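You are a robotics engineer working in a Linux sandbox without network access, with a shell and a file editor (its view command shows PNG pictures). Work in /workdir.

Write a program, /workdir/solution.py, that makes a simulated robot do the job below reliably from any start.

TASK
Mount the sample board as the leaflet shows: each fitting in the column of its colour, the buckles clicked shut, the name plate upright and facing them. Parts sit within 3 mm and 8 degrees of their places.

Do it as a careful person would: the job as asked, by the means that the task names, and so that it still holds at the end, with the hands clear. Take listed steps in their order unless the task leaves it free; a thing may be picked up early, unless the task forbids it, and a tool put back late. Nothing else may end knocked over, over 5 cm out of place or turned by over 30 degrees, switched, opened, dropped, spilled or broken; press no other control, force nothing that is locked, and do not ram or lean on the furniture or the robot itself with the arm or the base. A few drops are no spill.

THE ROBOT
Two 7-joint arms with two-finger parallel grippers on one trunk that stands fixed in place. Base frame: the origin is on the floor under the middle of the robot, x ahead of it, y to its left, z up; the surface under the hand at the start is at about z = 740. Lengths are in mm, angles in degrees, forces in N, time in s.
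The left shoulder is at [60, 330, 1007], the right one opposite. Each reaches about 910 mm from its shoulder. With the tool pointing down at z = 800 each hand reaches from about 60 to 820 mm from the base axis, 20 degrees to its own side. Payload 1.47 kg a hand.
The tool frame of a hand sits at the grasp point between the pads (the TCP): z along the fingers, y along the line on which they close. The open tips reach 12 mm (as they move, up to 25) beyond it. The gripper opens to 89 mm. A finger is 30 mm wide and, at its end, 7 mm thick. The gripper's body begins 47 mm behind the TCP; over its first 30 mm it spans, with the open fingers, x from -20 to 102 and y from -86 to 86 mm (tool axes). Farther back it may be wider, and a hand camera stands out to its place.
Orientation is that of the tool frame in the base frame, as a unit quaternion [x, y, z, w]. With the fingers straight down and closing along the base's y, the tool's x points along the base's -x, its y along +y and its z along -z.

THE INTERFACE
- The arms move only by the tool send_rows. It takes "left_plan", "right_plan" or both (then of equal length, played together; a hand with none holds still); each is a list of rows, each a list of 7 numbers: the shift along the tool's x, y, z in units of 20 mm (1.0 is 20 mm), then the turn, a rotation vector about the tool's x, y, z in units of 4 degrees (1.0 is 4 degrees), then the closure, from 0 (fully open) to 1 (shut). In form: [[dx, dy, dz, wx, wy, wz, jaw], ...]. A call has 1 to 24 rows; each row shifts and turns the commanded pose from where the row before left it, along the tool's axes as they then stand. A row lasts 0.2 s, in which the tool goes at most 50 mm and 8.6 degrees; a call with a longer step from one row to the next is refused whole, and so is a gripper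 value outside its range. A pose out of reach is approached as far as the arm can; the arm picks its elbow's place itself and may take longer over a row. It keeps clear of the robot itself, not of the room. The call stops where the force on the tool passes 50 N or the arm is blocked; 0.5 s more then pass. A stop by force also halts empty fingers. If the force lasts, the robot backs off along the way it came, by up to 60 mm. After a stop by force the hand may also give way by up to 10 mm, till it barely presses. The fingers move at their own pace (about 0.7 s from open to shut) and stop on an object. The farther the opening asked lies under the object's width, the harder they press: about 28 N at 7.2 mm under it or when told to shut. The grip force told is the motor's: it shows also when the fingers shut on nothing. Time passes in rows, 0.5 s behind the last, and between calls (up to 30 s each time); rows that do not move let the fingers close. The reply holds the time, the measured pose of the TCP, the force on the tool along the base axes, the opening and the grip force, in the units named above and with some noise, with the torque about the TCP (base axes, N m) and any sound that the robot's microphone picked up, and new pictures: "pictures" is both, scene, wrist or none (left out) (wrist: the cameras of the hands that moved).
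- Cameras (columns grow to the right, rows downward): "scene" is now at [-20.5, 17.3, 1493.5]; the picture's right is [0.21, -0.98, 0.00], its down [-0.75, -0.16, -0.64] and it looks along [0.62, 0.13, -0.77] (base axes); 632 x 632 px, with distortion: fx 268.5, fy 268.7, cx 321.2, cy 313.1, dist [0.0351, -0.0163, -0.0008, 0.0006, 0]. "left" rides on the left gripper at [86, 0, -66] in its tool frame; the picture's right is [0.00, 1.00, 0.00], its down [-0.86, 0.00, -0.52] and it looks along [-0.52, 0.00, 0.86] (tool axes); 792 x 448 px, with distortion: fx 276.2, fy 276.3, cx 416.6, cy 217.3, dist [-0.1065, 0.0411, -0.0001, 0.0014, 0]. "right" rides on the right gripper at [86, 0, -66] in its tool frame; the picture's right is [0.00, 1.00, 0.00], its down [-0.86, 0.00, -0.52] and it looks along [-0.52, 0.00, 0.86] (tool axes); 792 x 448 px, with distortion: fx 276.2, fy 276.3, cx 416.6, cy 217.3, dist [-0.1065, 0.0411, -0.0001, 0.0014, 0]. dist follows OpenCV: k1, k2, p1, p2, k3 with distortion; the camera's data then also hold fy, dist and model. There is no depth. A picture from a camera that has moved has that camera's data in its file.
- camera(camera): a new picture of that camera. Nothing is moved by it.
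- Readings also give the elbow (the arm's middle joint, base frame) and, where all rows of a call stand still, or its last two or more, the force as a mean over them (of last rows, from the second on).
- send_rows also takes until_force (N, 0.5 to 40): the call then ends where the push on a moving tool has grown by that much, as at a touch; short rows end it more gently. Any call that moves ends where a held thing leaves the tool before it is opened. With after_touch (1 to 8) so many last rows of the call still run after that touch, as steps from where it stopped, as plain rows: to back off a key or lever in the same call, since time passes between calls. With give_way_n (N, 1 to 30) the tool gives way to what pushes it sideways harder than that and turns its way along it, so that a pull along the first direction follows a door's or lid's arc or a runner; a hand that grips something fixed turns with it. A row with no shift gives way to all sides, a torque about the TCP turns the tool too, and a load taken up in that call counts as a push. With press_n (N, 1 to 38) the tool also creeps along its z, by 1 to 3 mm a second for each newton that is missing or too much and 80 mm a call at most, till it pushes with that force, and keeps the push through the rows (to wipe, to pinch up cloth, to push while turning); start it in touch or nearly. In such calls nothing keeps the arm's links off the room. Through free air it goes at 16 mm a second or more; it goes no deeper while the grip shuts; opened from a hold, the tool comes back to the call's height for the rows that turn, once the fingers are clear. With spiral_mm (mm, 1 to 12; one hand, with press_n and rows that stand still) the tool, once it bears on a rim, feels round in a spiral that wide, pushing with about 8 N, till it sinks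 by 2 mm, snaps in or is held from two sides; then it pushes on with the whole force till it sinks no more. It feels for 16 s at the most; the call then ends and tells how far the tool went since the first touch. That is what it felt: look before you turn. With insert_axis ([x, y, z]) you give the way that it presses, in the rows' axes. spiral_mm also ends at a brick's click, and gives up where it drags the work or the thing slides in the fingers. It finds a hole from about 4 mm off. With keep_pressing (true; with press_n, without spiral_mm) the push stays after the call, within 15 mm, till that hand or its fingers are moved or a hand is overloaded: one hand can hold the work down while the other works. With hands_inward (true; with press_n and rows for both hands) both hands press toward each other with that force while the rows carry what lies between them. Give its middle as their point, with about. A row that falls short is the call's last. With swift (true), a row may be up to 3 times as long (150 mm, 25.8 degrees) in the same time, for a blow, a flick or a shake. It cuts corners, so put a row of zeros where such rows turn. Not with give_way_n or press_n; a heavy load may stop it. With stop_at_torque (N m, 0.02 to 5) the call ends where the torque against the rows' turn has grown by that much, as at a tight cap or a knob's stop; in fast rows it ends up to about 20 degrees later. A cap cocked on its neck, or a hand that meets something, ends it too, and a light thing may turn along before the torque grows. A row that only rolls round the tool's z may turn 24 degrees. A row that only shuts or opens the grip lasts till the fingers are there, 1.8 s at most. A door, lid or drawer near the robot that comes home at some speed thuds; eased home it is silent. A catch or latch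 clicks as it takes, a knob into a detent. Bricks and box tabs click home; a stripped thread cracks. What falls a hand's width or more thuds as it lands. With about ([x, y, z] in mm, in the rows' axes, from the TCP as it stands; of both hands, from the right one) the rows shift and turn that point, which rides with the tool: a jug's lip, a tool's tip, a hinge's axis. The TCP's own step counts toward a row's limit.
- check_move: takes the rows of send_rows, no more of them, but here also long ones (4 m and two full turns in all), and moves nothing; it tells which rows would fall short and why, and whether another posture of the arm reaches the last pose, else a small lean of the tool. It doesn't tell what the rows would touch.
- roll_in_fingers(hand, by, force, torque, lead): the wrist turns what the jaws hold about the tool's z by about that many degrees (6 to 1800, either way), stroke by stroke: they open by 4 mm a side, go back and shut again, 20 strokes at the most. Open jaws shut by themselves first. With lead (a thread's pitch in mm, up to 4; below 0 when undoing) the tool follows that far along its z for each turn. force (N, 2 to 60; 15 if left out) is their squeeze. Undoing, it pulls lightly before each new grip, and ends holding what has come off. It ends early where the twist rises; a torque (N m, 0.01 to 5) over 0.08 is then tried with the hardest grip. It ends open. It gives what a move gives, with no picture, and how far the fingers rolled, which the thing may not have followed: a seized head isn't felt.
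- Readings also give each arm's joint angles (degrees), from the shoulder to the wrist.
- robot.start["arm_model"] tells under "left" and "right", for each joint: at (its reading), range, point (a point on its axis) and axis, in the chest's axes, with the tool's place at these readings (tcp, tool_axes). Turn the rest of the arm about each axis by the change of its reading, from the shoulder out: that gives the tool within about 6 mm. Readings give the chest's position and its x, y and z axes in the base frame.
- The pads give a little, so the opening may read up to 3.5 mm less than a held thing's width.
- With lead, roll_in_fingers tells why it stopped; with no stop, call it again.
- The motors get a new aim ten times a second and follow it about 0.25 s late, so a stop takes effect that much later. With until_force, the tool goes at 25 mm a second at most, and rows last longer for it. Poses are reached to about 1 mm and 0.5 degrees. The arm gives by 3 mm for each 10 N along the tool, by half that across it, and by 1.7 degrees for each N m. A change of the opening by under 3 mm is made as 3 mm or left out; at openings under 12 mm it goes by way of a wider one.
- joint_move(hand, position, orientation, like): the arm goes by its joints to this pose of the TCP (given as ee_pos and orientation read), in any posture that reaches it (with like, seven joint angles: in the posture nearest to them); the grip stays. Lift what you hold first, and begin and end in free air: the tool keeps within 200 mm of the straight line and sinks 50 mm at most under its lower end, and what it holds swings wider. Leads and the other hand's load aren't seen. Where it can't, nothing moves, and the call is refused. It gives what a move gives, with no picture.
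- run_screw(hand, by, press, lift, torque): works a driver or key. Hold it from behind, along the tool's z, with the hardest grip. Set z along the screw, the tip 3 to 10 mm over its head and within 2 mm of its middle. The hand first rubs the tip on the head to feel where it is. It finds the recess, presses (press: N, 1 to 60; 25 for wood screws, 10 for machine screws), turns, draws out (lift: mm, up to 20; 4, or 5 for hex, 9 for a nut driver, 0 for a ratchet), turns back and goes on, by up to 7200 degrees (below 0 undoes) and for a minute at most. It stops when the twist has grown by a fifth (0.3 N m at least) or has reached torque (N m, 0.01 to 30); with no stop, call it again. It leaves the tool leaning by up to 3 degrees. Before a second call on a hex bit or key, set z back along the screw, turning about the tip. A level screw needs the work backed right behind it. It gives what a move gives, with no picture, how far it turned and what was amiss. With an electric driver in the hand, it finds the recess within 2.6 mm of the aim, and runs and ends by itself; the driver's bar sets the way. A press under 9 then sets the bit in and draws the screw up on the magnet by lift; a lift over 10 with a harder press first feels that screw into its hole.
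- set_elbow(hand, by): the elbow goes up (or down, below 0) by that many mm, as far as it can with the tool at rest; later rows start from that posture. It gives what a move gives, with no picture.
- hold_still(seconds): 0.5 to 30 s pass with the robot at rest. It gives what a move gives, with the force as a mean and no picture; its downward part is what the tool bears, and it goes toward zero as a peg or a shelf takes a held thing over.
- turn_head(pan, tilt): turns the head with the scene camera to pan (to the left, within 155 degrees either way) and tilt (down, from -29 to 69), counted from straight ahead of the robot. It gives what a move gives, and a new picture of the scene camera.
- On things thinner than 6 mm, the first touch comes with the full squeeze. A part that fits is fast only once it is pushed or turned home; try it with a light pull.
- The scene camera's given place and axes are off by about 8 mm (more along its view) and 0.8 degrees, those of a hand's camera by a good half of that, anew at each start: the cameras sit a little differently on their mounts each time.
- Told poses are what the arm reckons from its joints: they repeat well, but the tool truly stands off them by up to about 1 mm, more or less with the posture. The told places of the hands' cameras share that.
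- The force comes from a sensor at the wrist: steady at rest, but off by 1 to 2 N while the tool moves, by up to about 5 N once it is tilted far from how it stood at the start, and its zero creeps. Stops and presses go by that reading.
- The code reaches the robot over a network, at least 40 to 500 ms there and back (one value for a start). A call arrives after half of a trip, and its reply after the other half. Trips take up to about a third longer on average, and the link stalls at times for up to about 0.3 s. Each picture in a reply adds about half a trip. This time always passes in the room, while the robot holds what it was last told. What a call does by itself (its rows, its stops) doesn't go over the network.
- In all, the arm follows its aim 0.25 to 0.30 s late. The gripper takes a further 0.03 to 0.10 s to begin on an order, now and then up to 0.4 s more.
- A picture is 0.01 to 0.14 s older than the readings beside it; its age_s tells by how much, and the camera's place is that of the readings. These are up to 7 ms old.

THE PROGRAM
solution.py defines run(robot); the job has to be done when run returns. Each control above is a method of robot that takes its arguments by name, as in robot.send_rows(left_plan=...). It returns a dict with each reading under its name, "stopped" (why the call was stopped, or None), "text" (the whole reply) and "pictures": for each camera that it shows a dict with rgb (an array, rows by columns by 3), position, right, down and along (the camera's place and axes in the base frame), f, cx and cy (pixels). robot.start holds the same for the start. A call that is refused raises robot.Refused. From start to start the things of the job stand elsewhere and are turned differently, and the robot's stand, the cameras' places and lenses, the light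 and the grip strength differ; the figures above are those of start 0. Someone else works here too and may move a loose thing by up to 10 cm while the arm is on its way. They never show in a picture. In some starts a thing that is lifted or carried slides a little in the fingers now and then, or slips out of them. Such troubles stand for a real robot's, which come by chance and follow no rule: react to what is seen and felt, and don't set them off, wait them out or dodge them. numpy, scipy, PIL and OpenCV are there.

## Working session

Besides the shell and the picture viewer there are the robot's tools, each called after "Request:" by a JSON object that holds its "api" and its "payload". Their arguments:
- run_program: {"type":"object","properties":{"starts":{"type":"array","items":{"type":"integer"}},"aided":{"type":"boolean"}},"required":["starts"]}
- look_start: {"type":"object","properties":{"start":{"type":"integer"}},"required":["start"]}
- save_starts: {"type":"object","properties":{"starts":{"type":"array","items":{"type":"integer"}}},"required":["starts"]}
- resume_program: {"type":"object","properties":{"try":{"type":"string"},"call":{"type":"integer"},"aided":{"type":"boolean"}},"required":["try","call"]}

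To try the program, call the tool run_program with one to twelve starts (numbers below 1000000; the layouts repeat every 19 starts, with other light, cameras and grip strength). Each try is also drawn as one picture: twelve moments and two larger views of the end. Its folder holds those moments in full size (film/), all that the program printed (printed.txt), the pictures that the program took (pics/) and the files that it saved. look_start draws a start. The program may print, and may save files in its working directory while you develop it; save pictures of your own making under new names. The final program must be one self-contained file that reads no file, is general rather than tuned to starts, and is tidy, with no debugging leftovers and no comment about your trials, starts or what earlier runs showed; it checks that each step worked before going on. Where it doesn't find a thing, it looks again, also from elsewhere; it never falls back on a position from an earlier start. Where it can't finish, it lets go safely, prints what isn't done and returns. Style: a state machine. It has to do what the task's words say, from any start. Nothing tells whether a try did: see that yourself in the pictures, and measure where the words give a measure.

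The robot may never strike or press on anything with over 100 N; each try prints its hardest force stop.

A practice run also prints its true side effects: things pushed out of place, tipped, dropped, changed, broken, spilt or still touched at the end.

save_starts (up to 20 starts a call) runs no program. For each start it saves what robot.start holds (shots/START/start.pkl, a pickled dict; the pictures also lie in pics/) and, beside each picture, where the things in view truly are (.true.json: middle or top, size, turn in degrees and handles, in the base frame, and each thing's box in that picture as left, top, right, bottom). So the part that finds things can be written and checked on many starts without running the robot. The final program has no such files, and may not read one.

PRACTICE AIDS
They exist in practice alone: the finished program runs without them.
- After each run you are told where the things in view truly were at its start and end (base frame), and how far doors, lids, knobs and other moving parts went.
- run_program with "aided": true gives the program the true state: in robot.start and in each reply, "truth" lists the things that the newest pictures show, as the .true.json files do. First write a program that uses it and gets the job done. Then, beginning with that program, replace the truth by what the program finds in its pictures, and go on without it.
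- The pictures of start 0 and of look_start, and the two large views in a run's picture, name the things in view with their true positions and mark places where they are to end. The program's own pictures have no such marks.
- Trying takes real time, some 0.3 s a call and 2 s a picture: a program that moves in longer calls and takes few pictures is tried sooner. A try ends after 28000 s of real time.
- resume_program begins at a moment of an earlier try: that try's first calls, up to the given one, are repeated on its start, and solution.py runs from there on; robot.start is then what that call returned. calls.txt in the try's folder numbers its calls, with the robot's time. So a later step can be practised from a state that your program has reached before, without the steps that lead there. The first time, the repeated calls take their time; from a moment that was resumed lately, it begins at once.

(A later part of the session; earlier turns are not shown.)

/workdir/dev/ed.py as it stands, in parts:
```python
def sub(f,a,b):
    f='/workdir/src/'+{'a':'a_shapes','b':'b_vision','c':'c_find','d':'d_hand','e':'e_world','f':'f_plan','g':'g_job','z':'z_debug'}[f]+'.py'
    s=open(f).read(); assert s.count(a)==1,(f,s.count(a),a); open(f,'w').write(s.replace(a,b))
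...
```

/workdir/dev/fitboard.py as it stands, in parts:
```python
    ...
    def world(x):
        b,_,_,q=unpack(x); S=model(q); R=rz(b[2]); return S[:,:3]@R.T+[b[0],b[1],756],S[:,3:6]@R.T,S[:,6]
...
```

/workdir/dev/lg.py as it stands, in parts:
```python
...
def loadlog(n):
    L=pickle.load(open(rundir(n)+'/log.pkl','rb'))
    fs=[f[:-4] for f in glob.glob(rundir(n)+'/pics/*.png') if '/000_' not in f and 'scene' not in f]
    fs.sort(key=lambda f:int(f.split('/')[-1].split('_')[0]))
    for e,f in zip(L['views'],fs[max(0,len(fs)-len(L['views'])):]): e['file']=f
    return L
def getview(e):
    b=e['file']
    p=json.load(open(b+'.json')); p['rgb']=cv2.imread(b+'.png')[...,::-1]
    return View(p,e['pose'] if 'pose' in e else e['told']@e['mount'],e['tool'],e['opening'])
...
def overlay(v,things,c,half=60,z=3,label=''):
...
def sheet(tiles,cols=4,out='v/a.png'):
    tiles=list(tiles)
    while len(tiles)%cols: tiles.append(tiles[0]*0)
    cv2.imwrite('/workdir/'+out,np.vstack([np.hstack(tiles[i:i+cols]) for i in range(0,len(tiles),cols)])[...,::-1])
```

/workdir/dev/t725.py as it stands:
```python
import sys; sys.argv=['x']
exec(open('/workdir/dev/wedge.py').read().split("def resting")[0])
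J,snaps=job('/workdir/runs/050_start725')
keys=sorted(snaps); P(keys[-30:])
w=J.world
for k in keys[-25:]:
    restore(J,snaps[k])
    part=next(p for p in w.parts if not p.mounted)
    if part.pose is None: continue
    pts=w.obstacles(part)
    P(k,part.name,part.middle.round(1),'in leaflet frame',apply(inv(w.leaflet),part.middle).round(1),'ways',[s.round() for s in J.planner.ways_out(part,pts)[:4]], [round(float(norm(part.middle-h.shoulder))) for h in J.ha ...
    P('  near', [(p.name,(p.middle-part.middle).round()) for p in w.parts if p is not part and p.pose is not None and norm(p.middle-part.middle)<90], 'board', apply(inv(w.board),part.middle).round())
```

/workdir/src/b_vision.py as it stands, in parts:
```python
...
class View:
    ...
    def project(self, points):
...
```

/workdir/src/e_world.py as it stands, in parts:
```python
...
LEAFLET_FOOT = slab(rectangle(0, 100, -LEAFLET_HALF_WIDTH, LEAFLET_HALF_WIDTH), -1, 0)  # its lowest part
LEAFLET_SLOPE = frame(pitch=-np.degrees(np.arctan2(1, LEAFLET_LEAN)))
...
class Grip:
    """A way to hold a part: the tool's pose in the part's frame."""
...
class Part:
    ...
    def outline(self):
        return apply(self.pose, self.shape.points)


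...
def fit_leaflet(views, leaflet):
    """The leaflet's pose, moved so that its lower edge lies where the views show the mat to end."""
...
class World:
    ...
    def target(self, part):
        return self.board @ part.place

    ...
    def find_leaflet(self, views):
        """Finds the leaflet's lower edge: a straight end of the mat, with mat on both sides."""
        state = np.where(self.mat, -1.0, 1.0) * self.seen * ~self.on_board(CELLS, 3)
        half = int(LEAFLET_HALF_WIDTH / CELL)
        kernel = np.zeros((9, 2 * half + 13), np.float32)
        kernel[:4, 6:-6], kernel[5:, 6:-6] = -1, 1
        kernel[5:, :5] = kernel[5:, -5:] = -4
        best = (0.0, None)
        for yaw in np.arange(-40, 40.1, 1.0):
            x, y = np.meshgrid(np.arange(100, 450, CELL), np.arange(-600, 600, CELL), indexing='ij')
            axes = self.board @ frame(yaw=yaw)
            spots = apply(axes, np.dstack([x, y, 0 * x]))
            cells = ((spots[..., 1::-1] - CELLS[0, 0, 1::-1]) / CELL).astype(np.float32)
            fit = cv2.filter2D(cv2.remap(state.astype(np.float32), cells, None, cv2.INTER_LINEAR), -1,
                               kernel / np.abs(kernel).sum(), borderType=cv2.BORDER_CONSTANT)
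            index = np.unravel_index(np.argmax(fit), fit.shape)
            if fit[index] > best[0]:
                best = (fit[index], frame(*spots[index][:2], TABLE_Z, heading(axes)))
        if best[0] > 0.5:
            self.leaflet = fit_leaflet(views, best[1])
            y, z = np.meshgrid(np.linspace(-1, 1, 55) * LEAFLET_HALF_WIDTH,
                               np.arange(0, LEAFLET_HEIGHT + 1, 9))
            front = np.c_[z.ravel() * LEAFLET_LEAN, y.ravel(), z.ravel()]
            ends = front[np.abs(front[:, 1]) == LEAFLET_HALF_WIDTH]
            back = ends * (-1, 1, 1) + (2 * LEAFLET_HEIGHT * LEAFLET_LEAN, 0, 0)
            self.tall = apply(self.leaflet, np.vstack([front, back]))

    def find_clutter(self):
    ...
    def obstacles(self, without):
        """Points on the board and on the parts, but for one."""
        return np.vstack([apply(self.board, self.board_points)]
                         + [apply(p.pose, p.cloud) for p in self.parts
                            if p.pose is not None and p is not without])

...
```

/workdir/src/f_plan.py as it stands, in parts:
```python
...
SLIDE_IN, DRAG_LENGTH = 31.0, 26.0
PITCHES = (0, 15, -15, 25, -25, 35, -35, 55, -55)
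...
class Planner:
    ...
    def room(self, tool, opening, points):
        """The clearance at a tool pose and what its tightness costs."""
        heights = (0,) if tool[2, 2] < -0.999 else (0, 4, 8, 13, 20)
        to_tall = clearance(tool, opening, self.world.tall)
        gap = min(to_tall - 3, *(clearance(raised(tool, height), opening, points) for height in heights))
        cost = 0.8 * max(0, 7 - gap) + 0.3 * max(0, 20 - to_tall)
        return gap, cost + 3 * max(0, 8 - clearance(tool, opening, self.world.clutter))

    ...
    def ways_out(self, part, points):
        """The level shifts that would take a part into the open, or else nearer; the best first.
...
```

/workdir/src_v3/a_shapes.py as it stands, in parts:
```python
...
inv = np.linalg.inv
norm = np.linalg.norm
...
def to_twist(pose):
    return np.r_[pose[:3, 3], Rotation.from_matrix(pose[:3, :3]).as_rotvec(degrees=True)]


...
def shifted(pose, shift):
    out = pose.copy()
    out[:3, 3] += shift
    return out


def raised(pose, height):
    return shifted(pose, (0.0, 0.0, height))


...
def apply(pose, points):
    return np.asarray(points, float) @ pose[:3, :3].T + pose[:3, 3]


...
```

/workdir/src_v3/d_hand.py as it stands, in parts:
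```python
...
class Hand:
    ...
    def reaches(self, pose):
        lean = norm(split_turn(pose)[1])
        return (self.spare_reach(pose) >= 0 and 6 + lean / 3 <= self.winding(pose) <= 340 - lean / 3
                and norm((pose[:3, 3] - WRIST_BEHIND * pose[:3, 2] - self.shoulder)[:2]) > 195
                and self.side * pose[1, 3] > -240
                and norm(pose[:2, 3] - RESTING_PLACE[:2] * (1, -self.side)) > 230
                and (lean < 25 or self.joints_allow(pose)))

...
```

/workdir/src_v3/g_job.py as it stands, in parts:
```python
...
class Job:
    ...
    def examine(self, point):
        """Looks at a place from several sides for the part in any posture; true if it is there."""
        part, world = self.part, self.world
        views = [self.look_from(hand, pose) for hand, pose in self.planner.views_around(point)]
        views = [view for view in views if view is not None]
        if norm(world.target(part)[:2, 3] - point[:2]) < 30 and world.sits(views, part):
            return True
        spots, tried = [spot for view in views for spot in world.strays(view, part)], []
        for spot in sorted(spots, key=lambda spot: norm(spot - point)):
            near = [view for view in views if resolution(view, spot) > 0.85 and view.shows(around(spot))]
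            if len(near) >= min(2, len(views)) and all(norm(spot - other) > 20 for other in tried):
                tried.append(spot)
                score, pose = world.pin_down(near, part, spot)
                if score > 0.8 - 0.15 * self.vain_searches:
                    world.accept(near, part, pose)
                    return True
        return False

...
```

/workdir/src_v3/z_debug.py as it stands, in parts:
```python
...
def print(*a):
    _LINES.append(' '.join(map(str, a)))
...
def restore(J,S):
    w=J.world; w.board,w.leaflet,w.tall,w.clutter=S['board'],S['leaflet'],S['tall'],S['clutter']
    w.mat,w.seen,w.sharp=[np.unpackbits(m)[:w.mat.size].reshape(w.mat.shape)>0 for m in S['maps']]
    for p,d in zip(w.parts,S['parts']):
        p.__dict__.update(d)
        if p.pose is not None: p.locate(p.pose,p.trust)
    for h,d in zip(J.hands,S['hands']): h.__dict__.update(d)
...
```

View /workdir/runs/050_start725/pics/573_right.png

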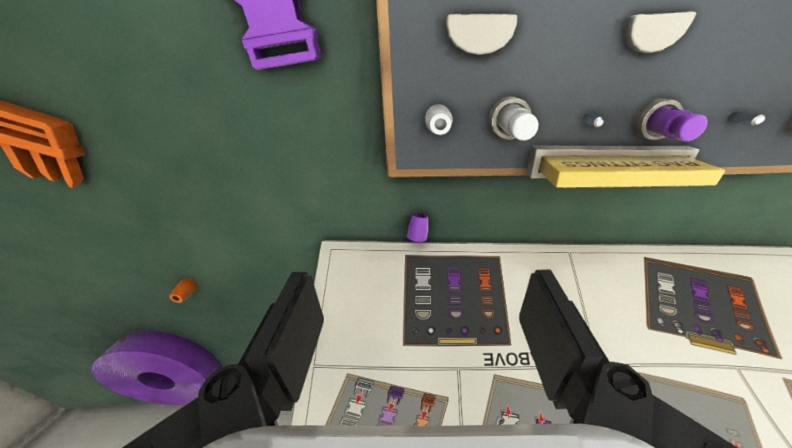

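```bash
cd /workdir && cat >> dev/t725.py <<'EOF'
P('leaflet',to_twist(w.leaflet).round(1))
restore(J,snaps[525]); part=next(p for p in w.parts if not p.mounted)
P(apply(inv(w.leaflet),part.outline).min(0).round(1),apply(inv(w.leaflet),part.outline).max(0).round(1))
pl=J.planner; points=w.obstacles(part)
top = part.outline[part.outline[:, 2] > part.top - 2]; middle = (top.min(0) + top.max(0)) / 2
for shift in pl.ways_out(part, points)[:4]:
    way = np.degrees(np.arctan2(shift[1], shift[0]))
    lead = ((top - middle) @ shift).max() * shift / DRAG_LENGTH ** 2
    for pitch in PITCHES:
        best=[]
        for share, yaw in itertools.product((0.3, 0.75), range(0, 360, 30)):
            tool = Grip(way + yaw, pitch, middle + share * lead, 0, part.top, 0, True).pose
            for hand in J.hands:
                r=all(hand.reaches(pose) and hand.reaches(raised(pose, 25)) for pose in (tool, shifted(tool, shift)))
                g=[round(pl.room(pose,0,points)[0],1) for pose in (tool, shifted(tool, shift))]
                best.append((min(g),r,hand.name,share,yaw,g))
        P(shift.round(),pitch,max(best)[:], max([b for b in best if b[1]],default=None))
EOF
python dev/t725.py | tail -40; cat runs/050_start725/printed.txt | tail -5; sed -n 1,239p src/d_hand.py
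```

```text
525 purple cord end [ 715.3 -108.9  747.4] in leaflet frame [  -1.9 -131.4    7.4] ways [array([-26.,   0.,   0.]), array([-24.,   9.,   0.]), array([-24.,  -9.,   0.]), array([-20.,  17.,   0.])] [830, 740]
  near [('white cord end', array([-85.,  12.,  18.]))] board [ 178. -129.   -9.]
leaflet [726.9  22.1 740.    0.    0.   -4.2]
[ -12.8 -139.8   -0.9] [   9.3 -123.9   17.2]
[-26.   0.   0.] 0 (np.float64(-3.0), True, 'right', 0.75, 330, [np.float64(-3.0), np.float64(-3.0)]) (np.float64(-3.0), True, 'right', 0.75, 330, [np.float64(-3.0), np.float64(-3.0)])
[-26.   0.   0.] 15 (np.float64(-3.0), True, 'right', 0.75, 330, [np.float64(-3.0), np.float64(1.4)]) (np.float64(-3.0), True, 'right', 0.75, 330, [np.float64(-3.0), np.float64(1.4)])
[-26.   0.   0.] -15 (np.float64(-3.0), True, 'right', 0.75, 300, [np.float64(-3.0), np.float64(-3.0)]) (np.float64(-3.0), True, 'right', 0.75, 300, [np.float64(-3.0), np.float64(-3.0)])
[-26.   0.   0.] 25 (np.float64(-3.0), True, 'right', 0.75, 330, [np.float64(-3.0), np.float64(11.6)]) (np.float64(-3.0), True, 'right', 0.75, 330, [np.float64(-3.0), np.float64(11.6)])
[-26.   0.   0.] -25 (np.float64(-3.0), True, 'right', 0.75, 270, [np.float64(-3.0), np.float64(0.8)]) (np.float64(-3.0), True, 'right', 0.75, 270, [np.float64(-3.0), np.float64(0.8)])
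[-26.   0.   0.] 35 (np.float64(-2.6), True, 'right', 0.75, 300, [np.float64(-2.6), np.float64(18.0)]) (np.float64(-2.6), True, 'right', 0.75, 300, [np.float64(-2.6), np.float64(18.0)])
[-26.   0.   0.] -35 (np.float64(-2.6), True, 'right', 0.75, 120, [np.float64(-2.6), np.float64(0.2)]) (np.float64(-2.6), True, 'right', 0.75, 120, [np.float64(-2.6), np.float64(0.2)])
[-26.   0.   0.] 55 (np.float64(0.4), True, 'right', 0.75, 30, [np.float64(0.4), np.float64(9.8)]) (np.float64(0.4), True, 'right', 0.75, 30, [np.float64(0.4), np.float64(9.8)])
[-26.   0.   0.] -55 (np.float64(0.4), False, 'right', 0.75, 210, [np.float64(0.4), np.float64(9.8)]) (np.float64(0.0), True, 'right', 0.75, 150, [np.float64(0.0), np.float64(0.0)])
[-24.   9.   0.] 0 (np.float64(-3.0), True, 'right', 0.75, 330, [np.float64(-3.0), np.float64(-3.0)]) (np.float64(-3.0), True, 'right', 0.75, 330, [np.float64(-3.0), np.float64(-3.0)])
[-24.   9.   0.] 15 (np.float64(-3.0), True, 'right', 0.75, 330, [np.float64(-3.0), np.float64(10.8)]) (np.float64(-3.0), True, 'right', 0.75, 330, [np.float64(-3.0), np.float64(10.8)])
[-24.   9.   0.] -15 (np.float64(-3.0), True, 'right', 0.75, 300, [np.float64(-3.0), np.float64(-0.7)]) (np.float64(-3.0), True, 'right', 0.75, 300, [np.float64(-3.0), np.float64(-0.7)])
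[-24.   9.   0.] 25 (np.float64(-3.0), True, 'right', 0.75, 330, [np.float64(-3.0), np.float64(13.4)]) (np.float64(-3.0), True, 'right', 0.75, 330, [np.float64(-3.0), np.float64(13.4)])
[-24.   9.   0.] -25 (np.float64(-3.0), True, 'right', 0.75, 300, [np.float64(-3.0), np.float64(-2.7)]) (np.float64(-3.0), True, 'right', 0.75, 300, [np.float64(-3.0), np.float64(-2.7)])
[-24.   9.   0.] 35 (np.float64(-3.0), True, 'right', 0.75, 330, [np.float64(-3.0), np.float64(15.0)]) (np.float64(-3.0), True, 'right', 0.75, 330, [np.float64(-3.0), np.float64(15.0)])
[-24.   9.   0.] -35 (np.float64(-3.0), True, 'right', 0.75, 300, [np.float64(-3.0), np.float64(-3.0)]) (np.float64(-3.0), True, 'right', 0.75, 300, [np.float64(-3.0), np.float64(-3.0)])
[-24.   9.   0.] 55 (np.float64(0.1), True, 'right', 0.75, 60, [np.float64(0.1), np.float64(9.8)]) (np.float64(0.1), True, 'right', 0.75, 60, [np.float64(0.1), np.float64(9.8)])
[-24.   9.   0.] -55 (np.float64(0.1), False, 'right', 0.75, 240, [np.float64(0.1), np.float64(9.8)]) (np.float64(0.0), True, 'right', 0.75, 180, [np.float64(0.0), np.float64(0.0)])
[-24.  -9.   0.] 0 (np.float64(-3.0), True, 'right', 0.75, 330, [np.float64(-3.0), np.float64(-3.0)]) (np.float64(-3.0), True, 'right', 0.75, 330, [np.float64(-3.0), np.float64(-3.0)])
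[-24.  -9.   0.] 15 (np.float64(-3.0), True, 'right', 0.75, 330, [np.float64(-3.0), np.float64(-3.0)]) (np.float64(-3.0), True, 'right', 0.75, 330, [np.float64(-3.0), np.float64(-3.0)])
[-24.  -9.   0.] -15 (np.float64(-3.0), True, 'right', 0.75, 270, [np.float64(-3.0), np.float64(-1.8)]) (np.float64(-3.0), True, 'right', 0.75, 270, [np.float64(-3.0), np.float64(-1.8)])
[-24.  -9.   0.] 25 (np.float64(-3.0), True, 'right', 0.75, 330, [np.float64(-3.0), np.float64(9.2)]) (np.float64(-3.0), True, 'right', 0.75, 330, [np.float64(-3.0), np.float64(9.2)])
[-24.  -9.   0.] -25 (np.float64(-3.0), True, 'right', 0.75, 270, [np.float64(-3.0), np.float64(-3.0)]) (np.float64(-3.0), True, 'right', 0.75, 270, [np.float64(-3.0), np.float64(-3.0)])
[-24.  -9.   0.] 35 (np.float64(-3.0), True, 'right', 0.75, 330, [np.float64(-3.0), np.float64(11.3)]) (np.float64(-3.0), True, 'right', 0.75, 330, [np.float64(-3.0), np.float64(11.3)])
[-24.  -9.   0.] -35 (np.float64(-3.0), True, 'right', 0.75, 270, [np.float64(-3.0), np.float64(-3.0)]) (np.float64(-3.0), True, 'right', 0.75, 270, [np.float64(-3.0), np.float64(-3.0)])
[-24.  -9.   0.] 55 (np.float64(0.6), True, 'right', 0.75, 330, [np.float64(0.6), np.float64(2.0)]) (np.float64(0.6), True, 'right', 0.75, 330, [np.float64(0.6), np.float64(2.0)])
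[-24.  -9.   0.] -55 (np.float64(0.0), True, 'right', 0.75, 150, [np.float64(0.0), np.float64(0.0)]) (np.float64(0.0), True, 'right', 0.75, 150, [np.float64(0.0), np.float64(0.0)])
[-20.  17.   0.] 0 (np.float64(-3.0), True, 'right', 0.75, 330, [np.float64(-3.0), np.float64(-1.6)]) (np.float64(-3.0), True, 'right', 0.75, 330, [np.float64(-3.0), np.float64(-1.6)])
[-20.  17.   0.] 15 (np.float64(-3.0), True, 'right', 0.75, 330, [np.float64(-3.0), np.float64(4.5)]) (np.float64(-3.0), True, 'right', 0.75, 330, [np.float64(-3.0), np.float64(4.5)])
[-20.  17.   0.] -15 (np.float64(-3.0), True, 'right', 0.75, 330, [np.float64(-3.0), np.float64(-3.0)]) (np.float64(-3.0), True, 'right', 0.75, 330, [np.float64(-3.0), np.float64(-3.0)])
[-20.  17.   0.] 25 (np.float64(-3.0), True, 'right', 0.75, 330, [np.float64(-3.0), np.float64(6.8)]) (np.float64(-3.0), True, 'right', 0.75, 330, [np.float64(-3.0), np.float64(6.8)])
[-20.  17.   0.] -25 (np.float64(-3.0), True, 'right', 0.75, 330, [np.float64(-3.0), np.float64(-3.0)]) (np.float64(-3.0), True, 'right', 0.75, 330, [np.float64(-3.0), np.float64(-3.0)])
[-20.  17.   0.] 35 (np.float64(-2.1), True, 'right', 0.75, 90, [np.float64(-2.1), np.float64(13.6)]) (np.float64(-2.1), True, 'right', 0.75, 90, [np.float64(-2.1), np.float64(13.6)])
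[-20.  17.   0.] -35 (np.float64(-2.1), False, 'right', 0.75, 270, [np.float64(-2.1), np.float64(13.6)]) (np.float64(-3.0), True, 'right', 0.75, 330, [np.float64(-3.0), np.float64(-3.0)])
[-20.  17.   0.] 55 (np.float64(0.8), True, 'right', 0.75, 60, [np.float64(0.8), np.float64(3.4)]) (np.float64(0.8), True, 'right', 0.75, 60, [np.float64(0.8), np.float64(3.4)])
[-20.  17.   0.] -55 (np.float64(0.8), True, 'left', 0.75, 240, [np.float64(0.8), np.float64(3.4)]) (np.float64(0.8), True, 'left', 0.75, 240, [np.float64(0.8), np.float64(3.4)])
unmounted: ['purple cord end', 'orange cord end', 'white strap ring', 'purple strap ring', 'orange strap ring', 'white strap slider', 'purple strap slider', 'orange strap slider', 'white buckle housing', 'purple buckle housing', 'orange buckle housing', 'white buckle prong', 'purple buckle prong', 'orange buckle prong'] snaps 0


# ---------------------------------------------------------------- the hands

DOWN = np.diag([-1.0, 1.0, -1.0, 1.0])
WRIST_BEHIND, WRIST_ASIDE, ARM_LENGTH = 246.8, 76.0, 645.0
CARRY_Z = 845.0
RESTING_PLACE = np.array([310.0, 400.0, 950.0])


def split_turn(pose):
    """A tool's orientation as a yaw and a lean (a rotation vector) off straight down."""
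    turn = Rotation.from_matrix((pose @ DOWN)[:3, :3])
    _, _, z, w = turn.as_quat()
    yaw = np.degrees(2 * np.arctan2(z, w))
    return yaw, (Rotation.from_euler('z', -yaw, degrees=True) * turn).as_rotvec(degrees=True)


class Hand:
    """One arm with its gripper and camera. Its poses are the told ones shifted by offset,
    which puts the table at TABLE_Z and makes both arms agree."""

    def __init__(self, robot, name, readings):
        self.robot, self.name, self.readings = robot, name, readings
        self.side = 1 if name == 'left' else -1
        self.model = robot.start['arm_model'][name]
        self.chest = np.array(robot.start['chest position'], float)
        self.offset = np.zeros(3)
        self.jaw = 0.0
        self.aim = self.tool
        self.first_picture = robot.start['pictures'][name]
        self.camera = inv(self.tool) @ told_pose(self.first_picture)
        self.load = None
        self.parked = False
        self.heard = ''

    @property
    def tool(self):
        pose = np.eye(4)
        pose[:3, :3] = Rotation.from_quat(self.readings[self.name + '_orientation']).as_matrix()
        pose[:3, 3] = self.readings[self.name + '_ee_pos']
        return shifted(pose, self.offset)

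    @property
    def opening(self):
        return self.readings[self.name + '_width']

    @property
    def force(self):
        return np.array(self.readings[self.name + '_contact_force'])

    @property
    def shoulder(self):
        return self.chest + self.model['point'][0] + self.offset

    def azimuth(self, point):
        return np.degrees(np.arctan2(point[1] - self.shoulder[1], point[0] - self.shoulder[0]))

    def winding(self, pose):
        """How far the last joint stands from its end, about."""
        return (self.side * (split_turn(pose)[0] - self.azimuth(pose[:3, 3])) + 7) % 360 - 7

    def downward(self, point, winding):
        return frame(*point, self.azimuth(point) + self.side * winding) @ DOWN

    def spare_reach(self, pose):
        offset = pose[:3, 3] - WRIST_BEHIND * pose[:3, 2] - self.shoulder
        along = offset @ pose[:3, 2]
        return ARM_LENGTH - np.hypot(norm(offset - along * pose[:3, 2]) - WRIST_ASIDE, along)

    def reaches(self, pose):
        lean = norm(split_turn(pose)[1])
        return (self.spare_reach(pose) >= 0 and 6 + lean / 3 <= self.winding(pose) <= 340 - lean / 3
                and norm((pose[:3, 3] - WRIST_BEHIND * pose[:3, 2] - self.shoulder)[:2]) > 195
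                and self.side * pose[1, 3] > -240
                and norm(pose[:2, 3] - RESTING_PLACE[:2] * (1, -self.side)) > 230
                and (lean < 25 or self.joints_allow(pose)))

    def joints_allow(self, pose):
        joints, (low, high) = self.posture(pose), np.array(self.model['range']).T
        return (norm(difference(self.kinematics(joints)[0], pose)) < 1
                and np.all((joints > low + 8) & (joints < high - 8)))

    def within_reach(self, pose):
        """The pose, drawn toward the shoulder as far as it has to be."""
        inward = (self.shoulder - pose[:3, 3]) * (1, 1, 0)
        for _ in range(200):
            if self.spare_reach(pose) >= 0:
                break
            pose = shifted(pose, 2 * inward / norm(inward))
        return pose

    def line(self, start, goal, step=40.0, turn=8.0):
        """Poses on the straight way, which turn the wrist the way that it can."""
        yaws = [self.azimuth(p[:3, 3]) + self.side * self.winding(p) for p in (start, goal)]
        leans = [split_turn(p)[1] for p in (start, goal)]
        count = int(np.ceil(max(norm(goal[:3, 3] - start[:3, 3]) / step, 1e-3,
                                (abs(yaws[1] - yaws[0]) + norm(leans[1] - leans[0])) / turn)))
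        return [frame(*(start[:3, 3] + t * (goal[:3, 3] - start[:3, 3])), np.interp(t, (0, 1), yaws))
                @ from_twist(np.r_[0, 0, 0, leans[0] + t * (leans[1] - leans[0])]) @ DOWN
                for t in np.arange(1, count + 1) / count]

    def through(self, start, waypoints, step=40.0):
        return [pose for a, b in zip([start] + waypoints, waypoints) for pose in self.line(a, b, step)]

    def take(self, reply):
        self.readings.update({key: value for key, value in reply.items() if key != 'pictures'})
        self.heard += str(reply.get('heard', ''))
        return reply

    def follow(self, poses, **options):
        """Sends the poses as rows. Returns why the robot stopped, or None."""
        self.parked = False
        for first in range(0, len(poses), 24):
            stations = [self.aim] + poses[first:first + 24]
            rows = [(to_twist(inv(a) @ b) / np.repeat((20, 4), 3)).tolist() + [float(self.jaw)]
                    for a, b in zip(stations, stations[1:])]
            reply = self.take(self.robot.send_rows(**{self.name + '_plan': rows}, **options))
            if reply['stopped']:
                self.aim = self.nearest_station(stations)
                return reply['stopped']
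            self.aim = stations[-1]
        return None

    def nearest_station(self, stations):
        """The pose on the way through the stations that the tool got to."""
        tool, best = self.tool, []
        for a, b in zip(stations, stations[1:]):
            scale = np.repeat((1, 3), 3)
            step, done = difference(b, a), difference(tool, a) * scale
            part = np.clip(done @ (step * scale) / (norm(step * scale) ** 2 + 1e-9), 0, 1)
            best.append((norm(done - part * step * scale), nudged(a, part * step)))
        off, pose = min(best, key=lambda entry: entry[0])
        return pose if off < 3 else tool

    def go(self, *waypoints):
        """Moves through free air; true if the tool got there."""
        poses = [self.aim] + self.through(self.aim, list(waypoints))
        if self.follow(poses[1:]):
            passed = np.argmin([norm(difference(pose, self.tool)) for pose in poses])
            self.follow(self.line(self.aim, poses[max(0, passed - 1)]))
            return False
        for _ in range(3):
            miss = difference(self.aim, self.tool)
            if norm(miss[:3]) < 2.5 and norm(miss[3:]) < 1.5:
                return True
            self.follow([self.aim])
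        self.swing(self.tool)
        return False

    def feel(self, shift, force, step):
        """Moves straight till the push grows by force; true if something stopped it."""
        count = int(np.ceil(norm(shift) / step)) or 1
        poses = [shifted(self.aim, np.array(shift) * (i + 1) / count) for i in range(count)]
        return self.follow(poses, until_force=force) is not None

    def set_opening(self, width):
        self.jaw = float(np.clip(1 - width / JAW_SPAN, 0, 1))
        self.follow([self.aim])

    def view_of(self, picture):
        return View(picture, self.tool @ self.camera, self.tool, self.opening)

    def would_see(self, tool, points):
        """Whether the points would be well in view from this pose, with open jaws."""
        view = View(self.first_picture, tool @ self.camera, tool)
        return view.shows(points, 8) and np.all(np.abs(view.project(points)[:, 0] - view.centre[0]) < 260)

    def correct(self, shift):
        self.offset = self.offset + shift
        self.aim = shifted(self.aim, shift)

    def look(self):
        """A picture with the arm at rest."""
        rows = [[0.0] * 6 + [self.jaw]]
        reply = self.take(self.robot.send_rows(**{self.name + '_plan': rows}, pictures='wrist'))
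        return self.view_of(reply['pictures'][self.name])

    def kinematics(self, joints):
        """The tool's pose at these joint angles, and its twist for a degree of each joint."""
        pose, pivots, axes = frame(*self.chest + self.offset), [], []
        for point, axis, angle in zip(np.array(self.model['point']), np.array(self.model['axis']),
                                      np.asarray(joints) - self.model['at']):
            pivots.append(apply(pose, point))
            axes.append(pose[:3, :3] @ axis)
            turn = from_twist(np.r_[0, 0, 0, axis / norm(axis) * angle])
            pose = pose @ shifted(turn, point - apply(turn, point))
        end = frame(*self.model['tcp'])
        end[:3, :3] = np.array(self.model['tool_axes']).T
        tool = pose @ end
        return tool, np.c_[np.radians(np.cross(axes, tool[:3, 3] - pivots)), axes].T

    def posture(self, pose):
        """The joint angles for a pose, with the elbow upright over the line to the tool."""
        joints = np.array([-self.side * self.azimuth(pose[:3, 3]), 10, 0, 110, 0, 60,
                           self.winding(pose) - 178])
        for _ in range(30):
            tool, slopes = self.kinematics(joints)
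            slopes[:, 2] = 0
            step = np.linalg.lstsq(slopes, difference(pose, tool), rcond=1e-4)[0]
            joints += step * min(1, 20 / (norm(step) + 1e-9))
            if norm(step) < 0.02:
                break
        return joints

    def arc(self, start, goal):
        """The poses that a swing passes."""
        a, b = self.posture(start), self.posture(goal)
        count = int(max(np.abs(b - a) / (3, 4, 4, 5, 8, 8, 15))) + 2
        return [self.kinematics(joints)[0] for joints in np.linspace(a, b, count)]

    def legs(self, start, goal, depth=3):
        """Poses to swing through so that the tool doesn't sag on its way to goal."""
        arc, floor = self.arc(start, goal), min(start[2, 3], goal[2, 3])
        if not depth or min(pose[2, 3] for pose in arc) > floor - 10:
            return [goal]
        middle = arc[len(arc) // 2]
        middle = self.within_reach(raised(middle, floor + 8 - middle[2, 3]))
        return self.legs(start, middle, depth - 1) + self.legs(middle, goal, depth - 1)

    def swing(self, goal, splits=2):
        """Goes to a pose by the joints, in shorter stretches if need be; true if the tool got there."""
        self.parked = False
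        try:
            reply = self.take(self.robot.joint_move(
                hand=self.name, position=(goal[:3, 3] - self.offset).tolist(),
                orientation=Rotation.from_matrix(goal[:3, :3]).as_quat().tolist(),
                like=self.posture(goal).tolist()))
        except self.robot.Refused:
            note('REFUSED', splits, self.aim, goal, self.posture(goal))
            if not splits:
                return self.follow(self.line(self.aim, goal)) is None
            arc = self.arc(self.aim, goal)
            return self.swing(arc[len(arc) // 2], splits - 1) and self.swing(goal, splits - 1)
        self.aim = self.tool if reply['stopped'] else goal
        return not reply['stopped']

    def resting_pose(self):
        return self.downward(RESTING_PLACE * (1, self.side, 1), 20)
```

```bash
cd /workdir && cat > dev/t725b.py <<'EOF'
exec(open('/workdir/dev/lg.py').read())
L=loadlog('50.725')
print(L.keys(), len(L['views']))
e=L['views'][-1]; print(e.keys(), e['file'], e['truth'])
# estimate the leaflet edge from first and last views
import sys; sys.argv=['x']
S=L['snaps'][sorted(L['snaps'])[-1]]
print(S.keys())
EOF
python dev/t725b.py; cat src/z_debug.py; tail -5 runs/050_start725/calls.txt | cut -c1-200
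```

```text
dict_keys(['views', 'notes', 'snaps', 'calls', 'maps']) 103
dict_keys(['call', 'hand', 'state', 'pose', 'tool', 'opening', 'board', 'part', 'held', 'truth', 'parts', 'file']) /workdir/runs/050_start725/pics/580_right None
dict_keys(['board', 'leaflet', 'tall', 'clutter', 'maps', 'parts', 'hands', 'start', 'call'])


import pickle, time, traceback
np.set_printoptions(precision=2, suppress=True, linewidth=220)
LOG = {'views': [], 'notes': []}
import builtins
_LINES = []
def print(*a):
    _LINES.append(' '.join(map(str, a)))
def note(*a):
    print('   ', *[np.round(to_twist(x), 2) if isinstance(x, np.ndarray) and x.shape == (4, 4) else round(float(x), 3) if isinstance(x, (float, np.floating)) else x for x in a])
class Spy:
    def __init__(s, r): s.r = r; s.start = r.start; s.Refused = r.Refused; s.n = 0; s.truth = None
    def __getattr__(s, k):
        def call(**kw):
            s.n += 1; rep = getattr(s.r, k)(**kw)
            if rep.get('truth'): s.truth = rep['truth']
            st = rep.get('stopped')
            LOG.setdefault('calls',{})[s.n]=(k,kw,{a:b for a,b in rep.items() if a not in ('pictures','truth','text')})
            if st and 'as much as was asked' not in st: print('    STOP', s.n, k, st[:260])
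            if 'fell short' in rep.get('text', '') or 'out of reach' in rep.get('text', ''): print('    SHORT', s.n, rep['text'][:300])
            if rep.get('heard'): print('    SOUND', s.n, rep['heard'])
            return rep
        return call
_look = Hand.look
def _dlook(self):
    v = _look(self); J = JOB
    LOG['views'].append(dict(call=self.robot.n, hand=self.name, state=J.state_name, pose=v.pose, tool=v.tool, opening=v.opening, board=J.world.board,
        part=J.part.name if J.part else None, held=J.held if J.world.held else None, truth=self.robot.truth,
        parts={p.name: (p.pose, p.mounted) for p in J.world.parts}))
    return v
Hand.look = _dlook
def snapshot(J):
    w=J.world
    return dict(board=w.board, leaflet=w.leaflet, tall=w.tall.astype('f'), clutter=w.clutter.astype('f'), maps=[np.packbits(m) for m in (w.mat,w.seen,w.sharp)],
        parts=[{k:v for k,v in p.__dict__.items() if k not in ('shape','grips','cloud','place','turns','yaws')} for p in w.parts],
        hands=[dict(offset=h.offset,camera=h.camera,jaw=h.jaw,aim=h.aim,parked=h.parked) for h in J.hands],
        start={k:J.robot.start[k] for k in ('arm_model','chest position')})
def restore(J,S):
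    w=J.world; w.board,w.leaflet,w.tall,w.clutter=S['board'],S['leaflet'],S['tall'],S['clutter']
    w.mat,w.seen,w.sharp=[np.unpackbits(m)[:w.mat.size].reshape(w.mat.shape)>0 for m in S['maps']]
    for p,d in zip(w.parts,S['parts']):
        p.__dict__.update(d)
        if p.pose is not None: p.locate(p.pose,p.trust)
    for h,d in zip(J.hands,S['hands']): h.__dict__.update(d)
def run(robot):
    global JOB
    robot = Spy(robot)
    if SNAP: robot.start=dict(robot.start,**SNAP['start'],pictures={n:dict(position=(0,0,0),right=(1,0,0),down=(0,1,0),along=(0,0,1),rgb=np.zeros((448,792,3),'u1'),f=276.2,cx=416.6,cy=217.3,dist=[-0.1065,0.0411,0,0,0]) for n in ('left','right')}); robot.n=SNAP['call']
    J = JOB = Job(robot); state = J.clear_arms; LOG['snaps']={}
    if SNAP: restore(J,SNAP); state=J.choose
    try:
        if SETUP: state=SETUP(J) or state
        while state:
            J.state_name = state.__name__; t0 = time.process_time(); n0 = robot.n
            if J.state_name=='choose':
                LOG['snaps'][n0]=dict(snapshot(J),call=n0)
            nxt = state(); R = J.hands[0].readings
            h = J.move.hand if J.move else J.hands[0]
            if J.state_name != 'choose':
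                print(f"[{n0}-{robot.n}] t={R['time_s']:.0f} cpu={time.process_time()-t0:.1f} {J.state_name} {J.part.name if J.part else ''} {h.name} J={np.round(R[h.name+'_joint angles']).astype(int).tolist()}")
            if J.state_name == 'approach' and J.move:
                m = J.move; note('plan', 'mounts' if m.mounts else f'RELAY {m.goal[:3,3]}', 'cost', m.cost, 'gripyaw', m.grip.key[0]*15, 'pitch', m.grip.pitch, 'open', m.opening, 'facing', J.part.facing, None if J.part.pose is None else J.part.pose)
            if J.state_name == 'survey':
                note('board', J.world.board, 'leaflet', J.world.leaflet, 'clutter', len(J.world.clutter))
                for hd in J.hands: note(hd.name, hd.camera, hd.offset)
                for p in J.world.parts: note(p.name, None if p.pose is None else np.r_[p.pose[:3, 3], heading(p.pose)], p.trust, p.facing)
                LOG['maps'] = (J.world.mat.copy(), J.world.seen.copy(), J.world.clutter, J.world.tall)
            if STOP_AT and STOP_AT(J): break
            state = nxt
    except Exception:
        print(traceback.format_exc())
    pickle.dump(LOG, open('log.pkl', 'wb')); open('log.txt', 'w').write('\n'.join(_LINES) + '\n')
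    builtins.print('unmounted:', [p.name for p in J.world.parts if not p.mounted], 'snaps', sum('SOUND' in l and 'snap' in l for l in _LINES))
SNAP = SETUP = None
STOP_AT = None
522 1081.2 s joint_move
523 1086.7 s joint_move
524 1087.9 s joint_move
525 1088.9 s send_rows
526 1097.7 s joint_move
```

```bash
cd /workdir && cat > dev/t725b.py <<'EOF'
exec(open('/workdir/dev/lg.py').read())
L=loadlog('50.725')
S=L['snaps'][sorted(L['snaps'])[-1]]
lf=S['leaflet']
V=L['views']
for grp in ([e for e in V if e['call']<70],[e for e in V if 440<e['call']<460],[e for e in V if 463<e['call']<480],[e for e in V if e['call']>500]):
    vs=[getview(e) for e in grp]
    print([e['call'] for e in grp], to_twist(inv(lf)@fit_leaflet(vs,lf)).round(2))
P=PART['purple cord end']
pose=[p for p in S['parts'] if p['name']=='purple cord end'][0]['pose']
tiles=[]
for e in V[-4:]:
    v=getview(e); tiles.append(overlay(v,[(P.shape,pose),(LEAFLET_FOOT,lf@LEAFLET_SLOPE)],v.project(apply(pose,P.shape.middle)),half=45,z=4,label=str(e['call'])))
sheet(tiles)
EOF
python dev/t725b.py
```

```text
[13, 15, 17, 19, 21, 32, 34, 36, 38, 40, 42, 44, 46, 48, 50, 52, 55, 57, 59, 61, 63, 65, 68] [-2.32 -0.    0.    0.    0.    0.34]
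[449, 451, 455] [-1.25 -0.    0.    0.    0.    0.28]
[469, 471, 475, 479] [ 8.9  -0.    0.    0.    0.    2.28]
[501, 505, 509, 511, 515, 519, 521, 525] [ 8.83 -0.    0.    0.    0.    2.44]
```

View /workdir/v/a.png

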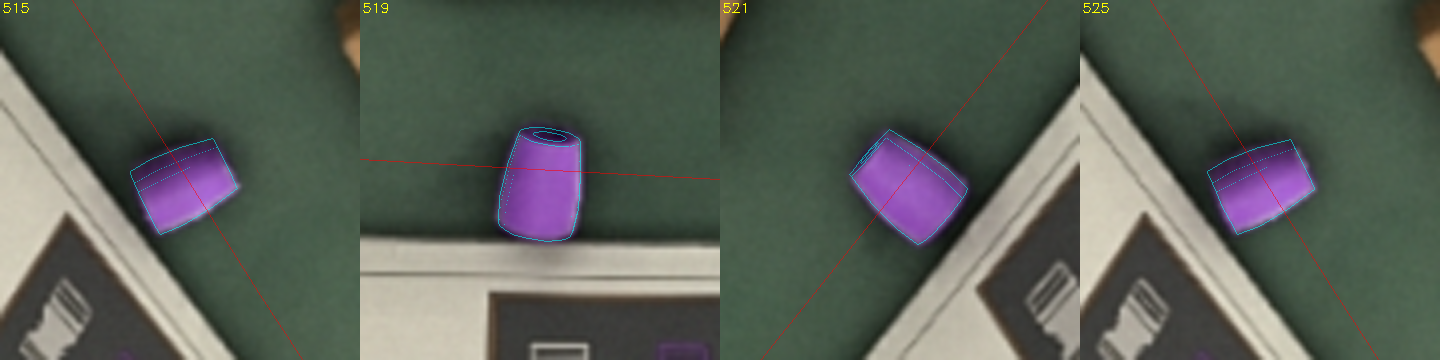

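```bash
cd /workdir && cat > dev/t725c.py <<'EOF'
exec(open('/workdir/dev/lg.py').read())
L=loadlog('50.725')
for n in range(456,466):
    k,kw,r=L['calls'][n]
    print(n,k,len(kw.get('right_plan',[])),kw.get('right_plan',[[0]*7])[-1][-1], {a:r[a] for a in ('right_ee_pos','right_contact_force','right_width','right_grip_force','stopped') if a in r})
S=L['snaps'][455]
P=PART['purple cord end']; lf=S['leaflet']
pose=[p for p in S['parts'] if p['name']=='purple cord end'][0]['pose']
print(S['hands'][1]['offset'], apply(pose,P.shape.middle), pose[:3,2])
tiles=[]
for e in [e for e in L['views'] if 440<e['call']<460]:
    v=getview(e); tiles.append(overlay(v,[(P.shape,pose),(LEAFLET_FOOT,lf@LEAFLET_SLOPE)],v.project(apply(pose,P.shape.middle)),half=45,z=4,label=str(e['call'])))
sheet(tiles,3)
EOF
python dev/t725c.py; grep -n "cord_end" -A16 src/a_shapes.py | head -60
```

```text
456 joint_move 0 0 {'right_ee_pos': [637.1, -151.2, 859.9], 'right_contact_force': [0.8, -0.3, 0.0], 'right_width': 88.8, 'right_grip_force': 0.0, 'stopped': None}
457 joint_move 0 0 {'right_ee_pos': [637.9, -117.7, 844.5], 'right_contact_force': [0.5, -0.4, 0.1], 'right_width': 88.8, 'right_grip_force': 0.0, 'stopped': None}
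458 joint_move 0 0 {'right_ee_pos': [697.8, -118.7, 844.9], 'right_contact_force': [0.4, -0.9, -0.3], 'right_width': 88.8, 'right_grip_force': 0.1, 'stopped': None}
459 send_rows 2 0.6873154121336069 {'right_ee_pos': [697.3, -117.8, 799.6], 'right_contact_force': [1.0, -0.5, 0.0], 'right_width': 27.7, 'right_grip_force': 0.1, 'stopped': None}
460 send_rows 9 0.6873154121336069 {'right_ee_pos': [698.0, -118.2, 774.5], 'right_contact_force': [0.6, -0.3, -0.3], 'right_width': 27.7, 'right_grip_force': 0.1, 'stopped': None}
461 send_rows 1 1.0 {'right_ee_pos': [697.8, -117.9, 774.3], 'right_contact_force': [0.4, -0.3, -0.4], 'right_width': 0.0, 'right_grip_force': 22.5, 'stopped': None}
462 send_rows 1 0.6873154121336069 {'right_ee_pos': [697.9, -118.2, 774.6], 'right_contact_force': [0.4, -0.1, 0.0], 'right_width': 28.0, 'right_grip_force': 0.1, 'stopped': None}
463 send_rows 1 0.6873154121336069 {'right_ee_pos': [698.4, -117.9, 799.8], 'right_contact_force': [0.6, -0.5, -0.4], 'right_width': 28.0, 'right_grip_force': 0.1, 'stopped': None}
464 send_rows 2 0.6873154121336069 {'right_ee_pos': [697.4, -117.8, 842.6], 'right_contact_force': [0.4, -0.5, -0.2], 'right_width': 28.0, 'right_grip_force': 0.1, 'stopped': None}
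465 joint_move 0 0 {'right_ee_pos': [637.5, -117.8, 844.5], 'right_contact_force': [0.8, -0.2, -0.4], 'right_width': 28.0, 'right_grip_force': 0.0, 'stopped': None}
[-0.61 -0.15  0.99] [ 701.63 -118.3   747.43] [-0.98  0.05 -0.18]
196:def cord_end_shape(_):
197-    profile = ((0, 7.5), (5, 7.9), (12, 7.3), (19, 6.0))
198-    shape = Shape().tube([(z, circle(radius)) for z, radius in profile], [circle(3.2)])
199-    return shape.opening(np.c_[circle(5.0), np.full(20, -0.01)], (0, 0, -1)).done()
200-
201-
202-def ring_depth(strap):
203-    return 18.5 + strap * 0.285
204-
205-
206-def ring_shape(strap):
207-    back, front = -ring_depth(strap) / 2, ring_depth(strap) / 2
208-    hole = dee(back + 4.5, back + 9.5, front - 4.5, strap / 2)
209-    return Shape().prism(dee(back, back + 9.5, front, strap / 2 + 4.5), 0, 8, [hole]).done()
210-
211-
212-def slider_shape(strap):
--
246:SHAPES = {'name plate': plate_shape, 'barrel lock': lock_shape, 'cord end': cord_end_shape,
247-          'strap ring': ring_shape, 'strap slider': slider_shape,
248-          'buckle housing': housing_shape, 'buckle prong': plug_shape}  # in the leaflet's order
249-HOLDER_HEIGHT = {'name plate': 8.3, 'barrel lock': 7.0, 'cord end': 13.0, 'strap ring': 6.0,
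250-                 'strap slider': 8.0, 'buckle housing': 8.0, 'buckle prong': 10.0}
251-BOSS_X = 39.4
252-
253-
254-def place_on_board(kind, colour):
255-    """Where a part belongs, in the board's frame."""
256-    if kind == 'name plate':
257-        return frame(120.5)
258-    strap, y = COLUMNS[colour]
259-    x, aside = {'barrel lock': (92.5, 22), 'cord end': (92.5, -22),
260-                'strap ring': (BOSS_X - 5.45 + ring_depth(strap) / 2, 0), 'strap slider': (6.5, 0),
261-                'buckle housing': (-44.5, 0), 'buckle prong': (-65.5, 0)}[kind]
262-    return frame(x, y + aside)
```

View /workdir/v/a.png

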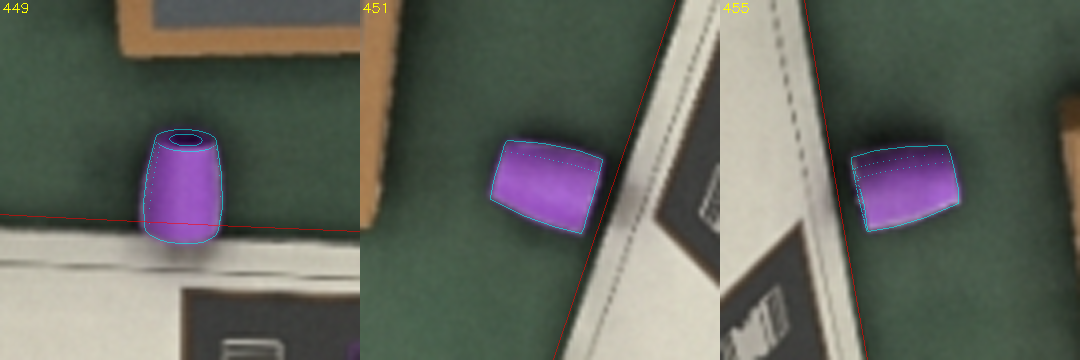

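```bash
cd /workdir && rm -rf src_v4 && cp -r src src_v4 && cat dev/ed.py && python - <<'EOF'
exec(open('dev/ed.py').read())
sub('e','''        if best[0] > 0.5:
            self.leaflet = fit_leaflet(views, best[1])
            y, z = np.meshgrid(''','''        if best[0] > 0.5:
            self.leaflet = best[1]
        self.follow_leaflet(views)

    def follow_leaflet(self, views):
        """Sets the leaflet, which stands loose, to where the views show it."""
        if self.leaflet is not None:
            self.leaflet = fit_leaflet(views, self.leaflet)
            y, z = np.meshgrid(''')
sub('g','''        views = [view for view in views if view is not None]
        if norm(world.target(part)''','''        views = [view for view in views if view is not None]
        world.follow_leaflet(views)
        if norm(world.target(part)''')
EOF
cat build.py; grep -n "^\[.*lock" runs/050_start731/log.txt | tail -3; grep -n "orange barrel lock" runs/050_start731/log.txt | tail -20
```

```text
def sub(f,a,b):
    f='/workdir/src/'+{'a':'a_shapes','b':'b_vision','c':'c_find','d':'d_hand','e':'e_world','f':'f_plan','g':'g_job','z':'z_debug'}[f]+'.py'
    s=open(f).read(); assert s.count(a)==1,(f,s.count(a),a); open(f,'w').write(s.replace(a,b))
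def between(f,a,b,new):
    f='/workdir/src/'+{'a':'a_shapes','b':'b_vision','c':'c_find','d':'d_hand','e':'e_world','f':'f_plan','g':'g_job','z':'z_debug'}[f]+'.py'
    s=open(f).read(); assert s.count(a)==1,(f,s.count(a),a); i=s.index(a); j=s.index(b,i+1) if b else len(s); open(f,'w').write(s[:i]+new+s[j:])
import sys,glob,pickle,base64,zlib,re
fs=sorted(glob.glob('/workdir/src/[a-y]_*.py'))
s=''.join(open(f).read() for f in fs)
if 'final' not in sys.argv:
    s+=open('/workdir/src/z_debug.py').read()
    for a in sys.argv[1:]:
        m=re.fullmatch(r'(\d+)\.?(\d*):(\d+)',a)
        if m:
            S=pickle.load(open(glob.glob(f'/workdir/runs/{int(m[1]):03d}_start'+(m[2] or '*'))[0]+'/log.pkl','rb'))['snaps'][int(m[3])]
            a='import base64,zlib\nSNAP=pickle.loads(zlib.decompress(base64.b64decode(%r)))'%base64.b64encode(zlib.compress(pickle.dumps(S)))
        s+=a+'\n'
else:
    s=''.join(l for l in s.splitlines(True) if not l.lstrip().startswith('note('))
open('/workdir/solution.py','w').write(s); compile(s,'solution.py','exec'); print(len(s.splitlines()),'lines')
180:[318-323] t=544 cpu=0.1 carry orange barrel lock right J=[40, 58, 3, 56, -3, 66, -137]
182:[323-327] t=550 cpu=0.0 seat orange barrel lock right J=[40, 58, 3, 54, -3, 68, -137]
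188:[327-333] t=556 cpu=0.6 verify orange barrel lock right J=[43, 48, 1, 64, -1, 68, -136]
163:[279-282] t=470 cpu=0.0 set_down orange barrel lock right J=[42, 14, 2, 128, 0, 38, 44]
164:    pinned orange barrel lock [415.71  -4.76 764.  ] 0.949 478.774 [415.52 -19.36 763.81 -73.02  61.48  60.62]
165:[282-290] t=485 cpu=3.1 search orange barrel lock right J=[41, 14, -1, 118, 1, 48, 39]
166:[290-292] t=492 cpu=0.9 approach orange barrel lock right J=[58, 52, 0, 68, -27, 109, 152]
169:[292-295] t=497 cpu=0.0 grasp orange barrel lock right J=[57, 58, 0, 68, -26, 103, 154]
170:[295-301] t=505 cpu=0.1 carry orange barrel lock right J=[33, 16, 5, 135, 76, 26, 59]
171:[301-304] t=509 cpu=0.0 set_down orange barrel lock right J=[33, 12, 5, 136, 72, 27, 64]
172:    pinned orange barrel lock [414.78  19.72 764.  ] 0.916 455.902 [415.99  24.73 754.9   -0.61  -1.15 -11.25]
173:[304-312] t=524 cpu=3.0 search orange barrel lock right J=[45, 17, -2, 114, 1, 49, 42]
174:    track orange barrel lock [-0.29  0.37  0.    0.    0.    0.  ] 0.934 0.955
175:[312-315] t=533 cpu=0.3 approach orange barrel lock right J=[40, 15, 5, 120, -2, 45, -123]
178:[315-318] t=538 cpu=0.0 grasp orange barrel lock right J=[42, 21, 3, 121, -2, 38, -124]
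180:[318-323] t=544 cpu=0.1 carry orange barrel lock right J=[40, 58, 3, 56, -3, 66, -137]
182:[323-327] t=550 cpu=0.0 seat orange barrel lock right J=[40, 58, 3, 54, -3, 68, -137]
185:    track orange barrel lock [-0.36  0.23  0.    0.    0.    0.  ] 0.825 0.963
186:    track orange barrel lock [-0.38 -0.2   0.    0.    0.    0.  ] 0.847 0.992
187:    confirm orange barrel lock [True, True] [0.74 1.69] 0.872
188:[327-333] t=556 cpu=0.6 verify orange barrel lock right J=[43, 48, 1, 64, -1, 68, -136]
660:    track orange barrel lock [0.22 0.07 0.   0.   0.   0.  ] 0.751 0.986
661:    confirm orange barrel lock [True] [0.53 1.22] 0.89
```

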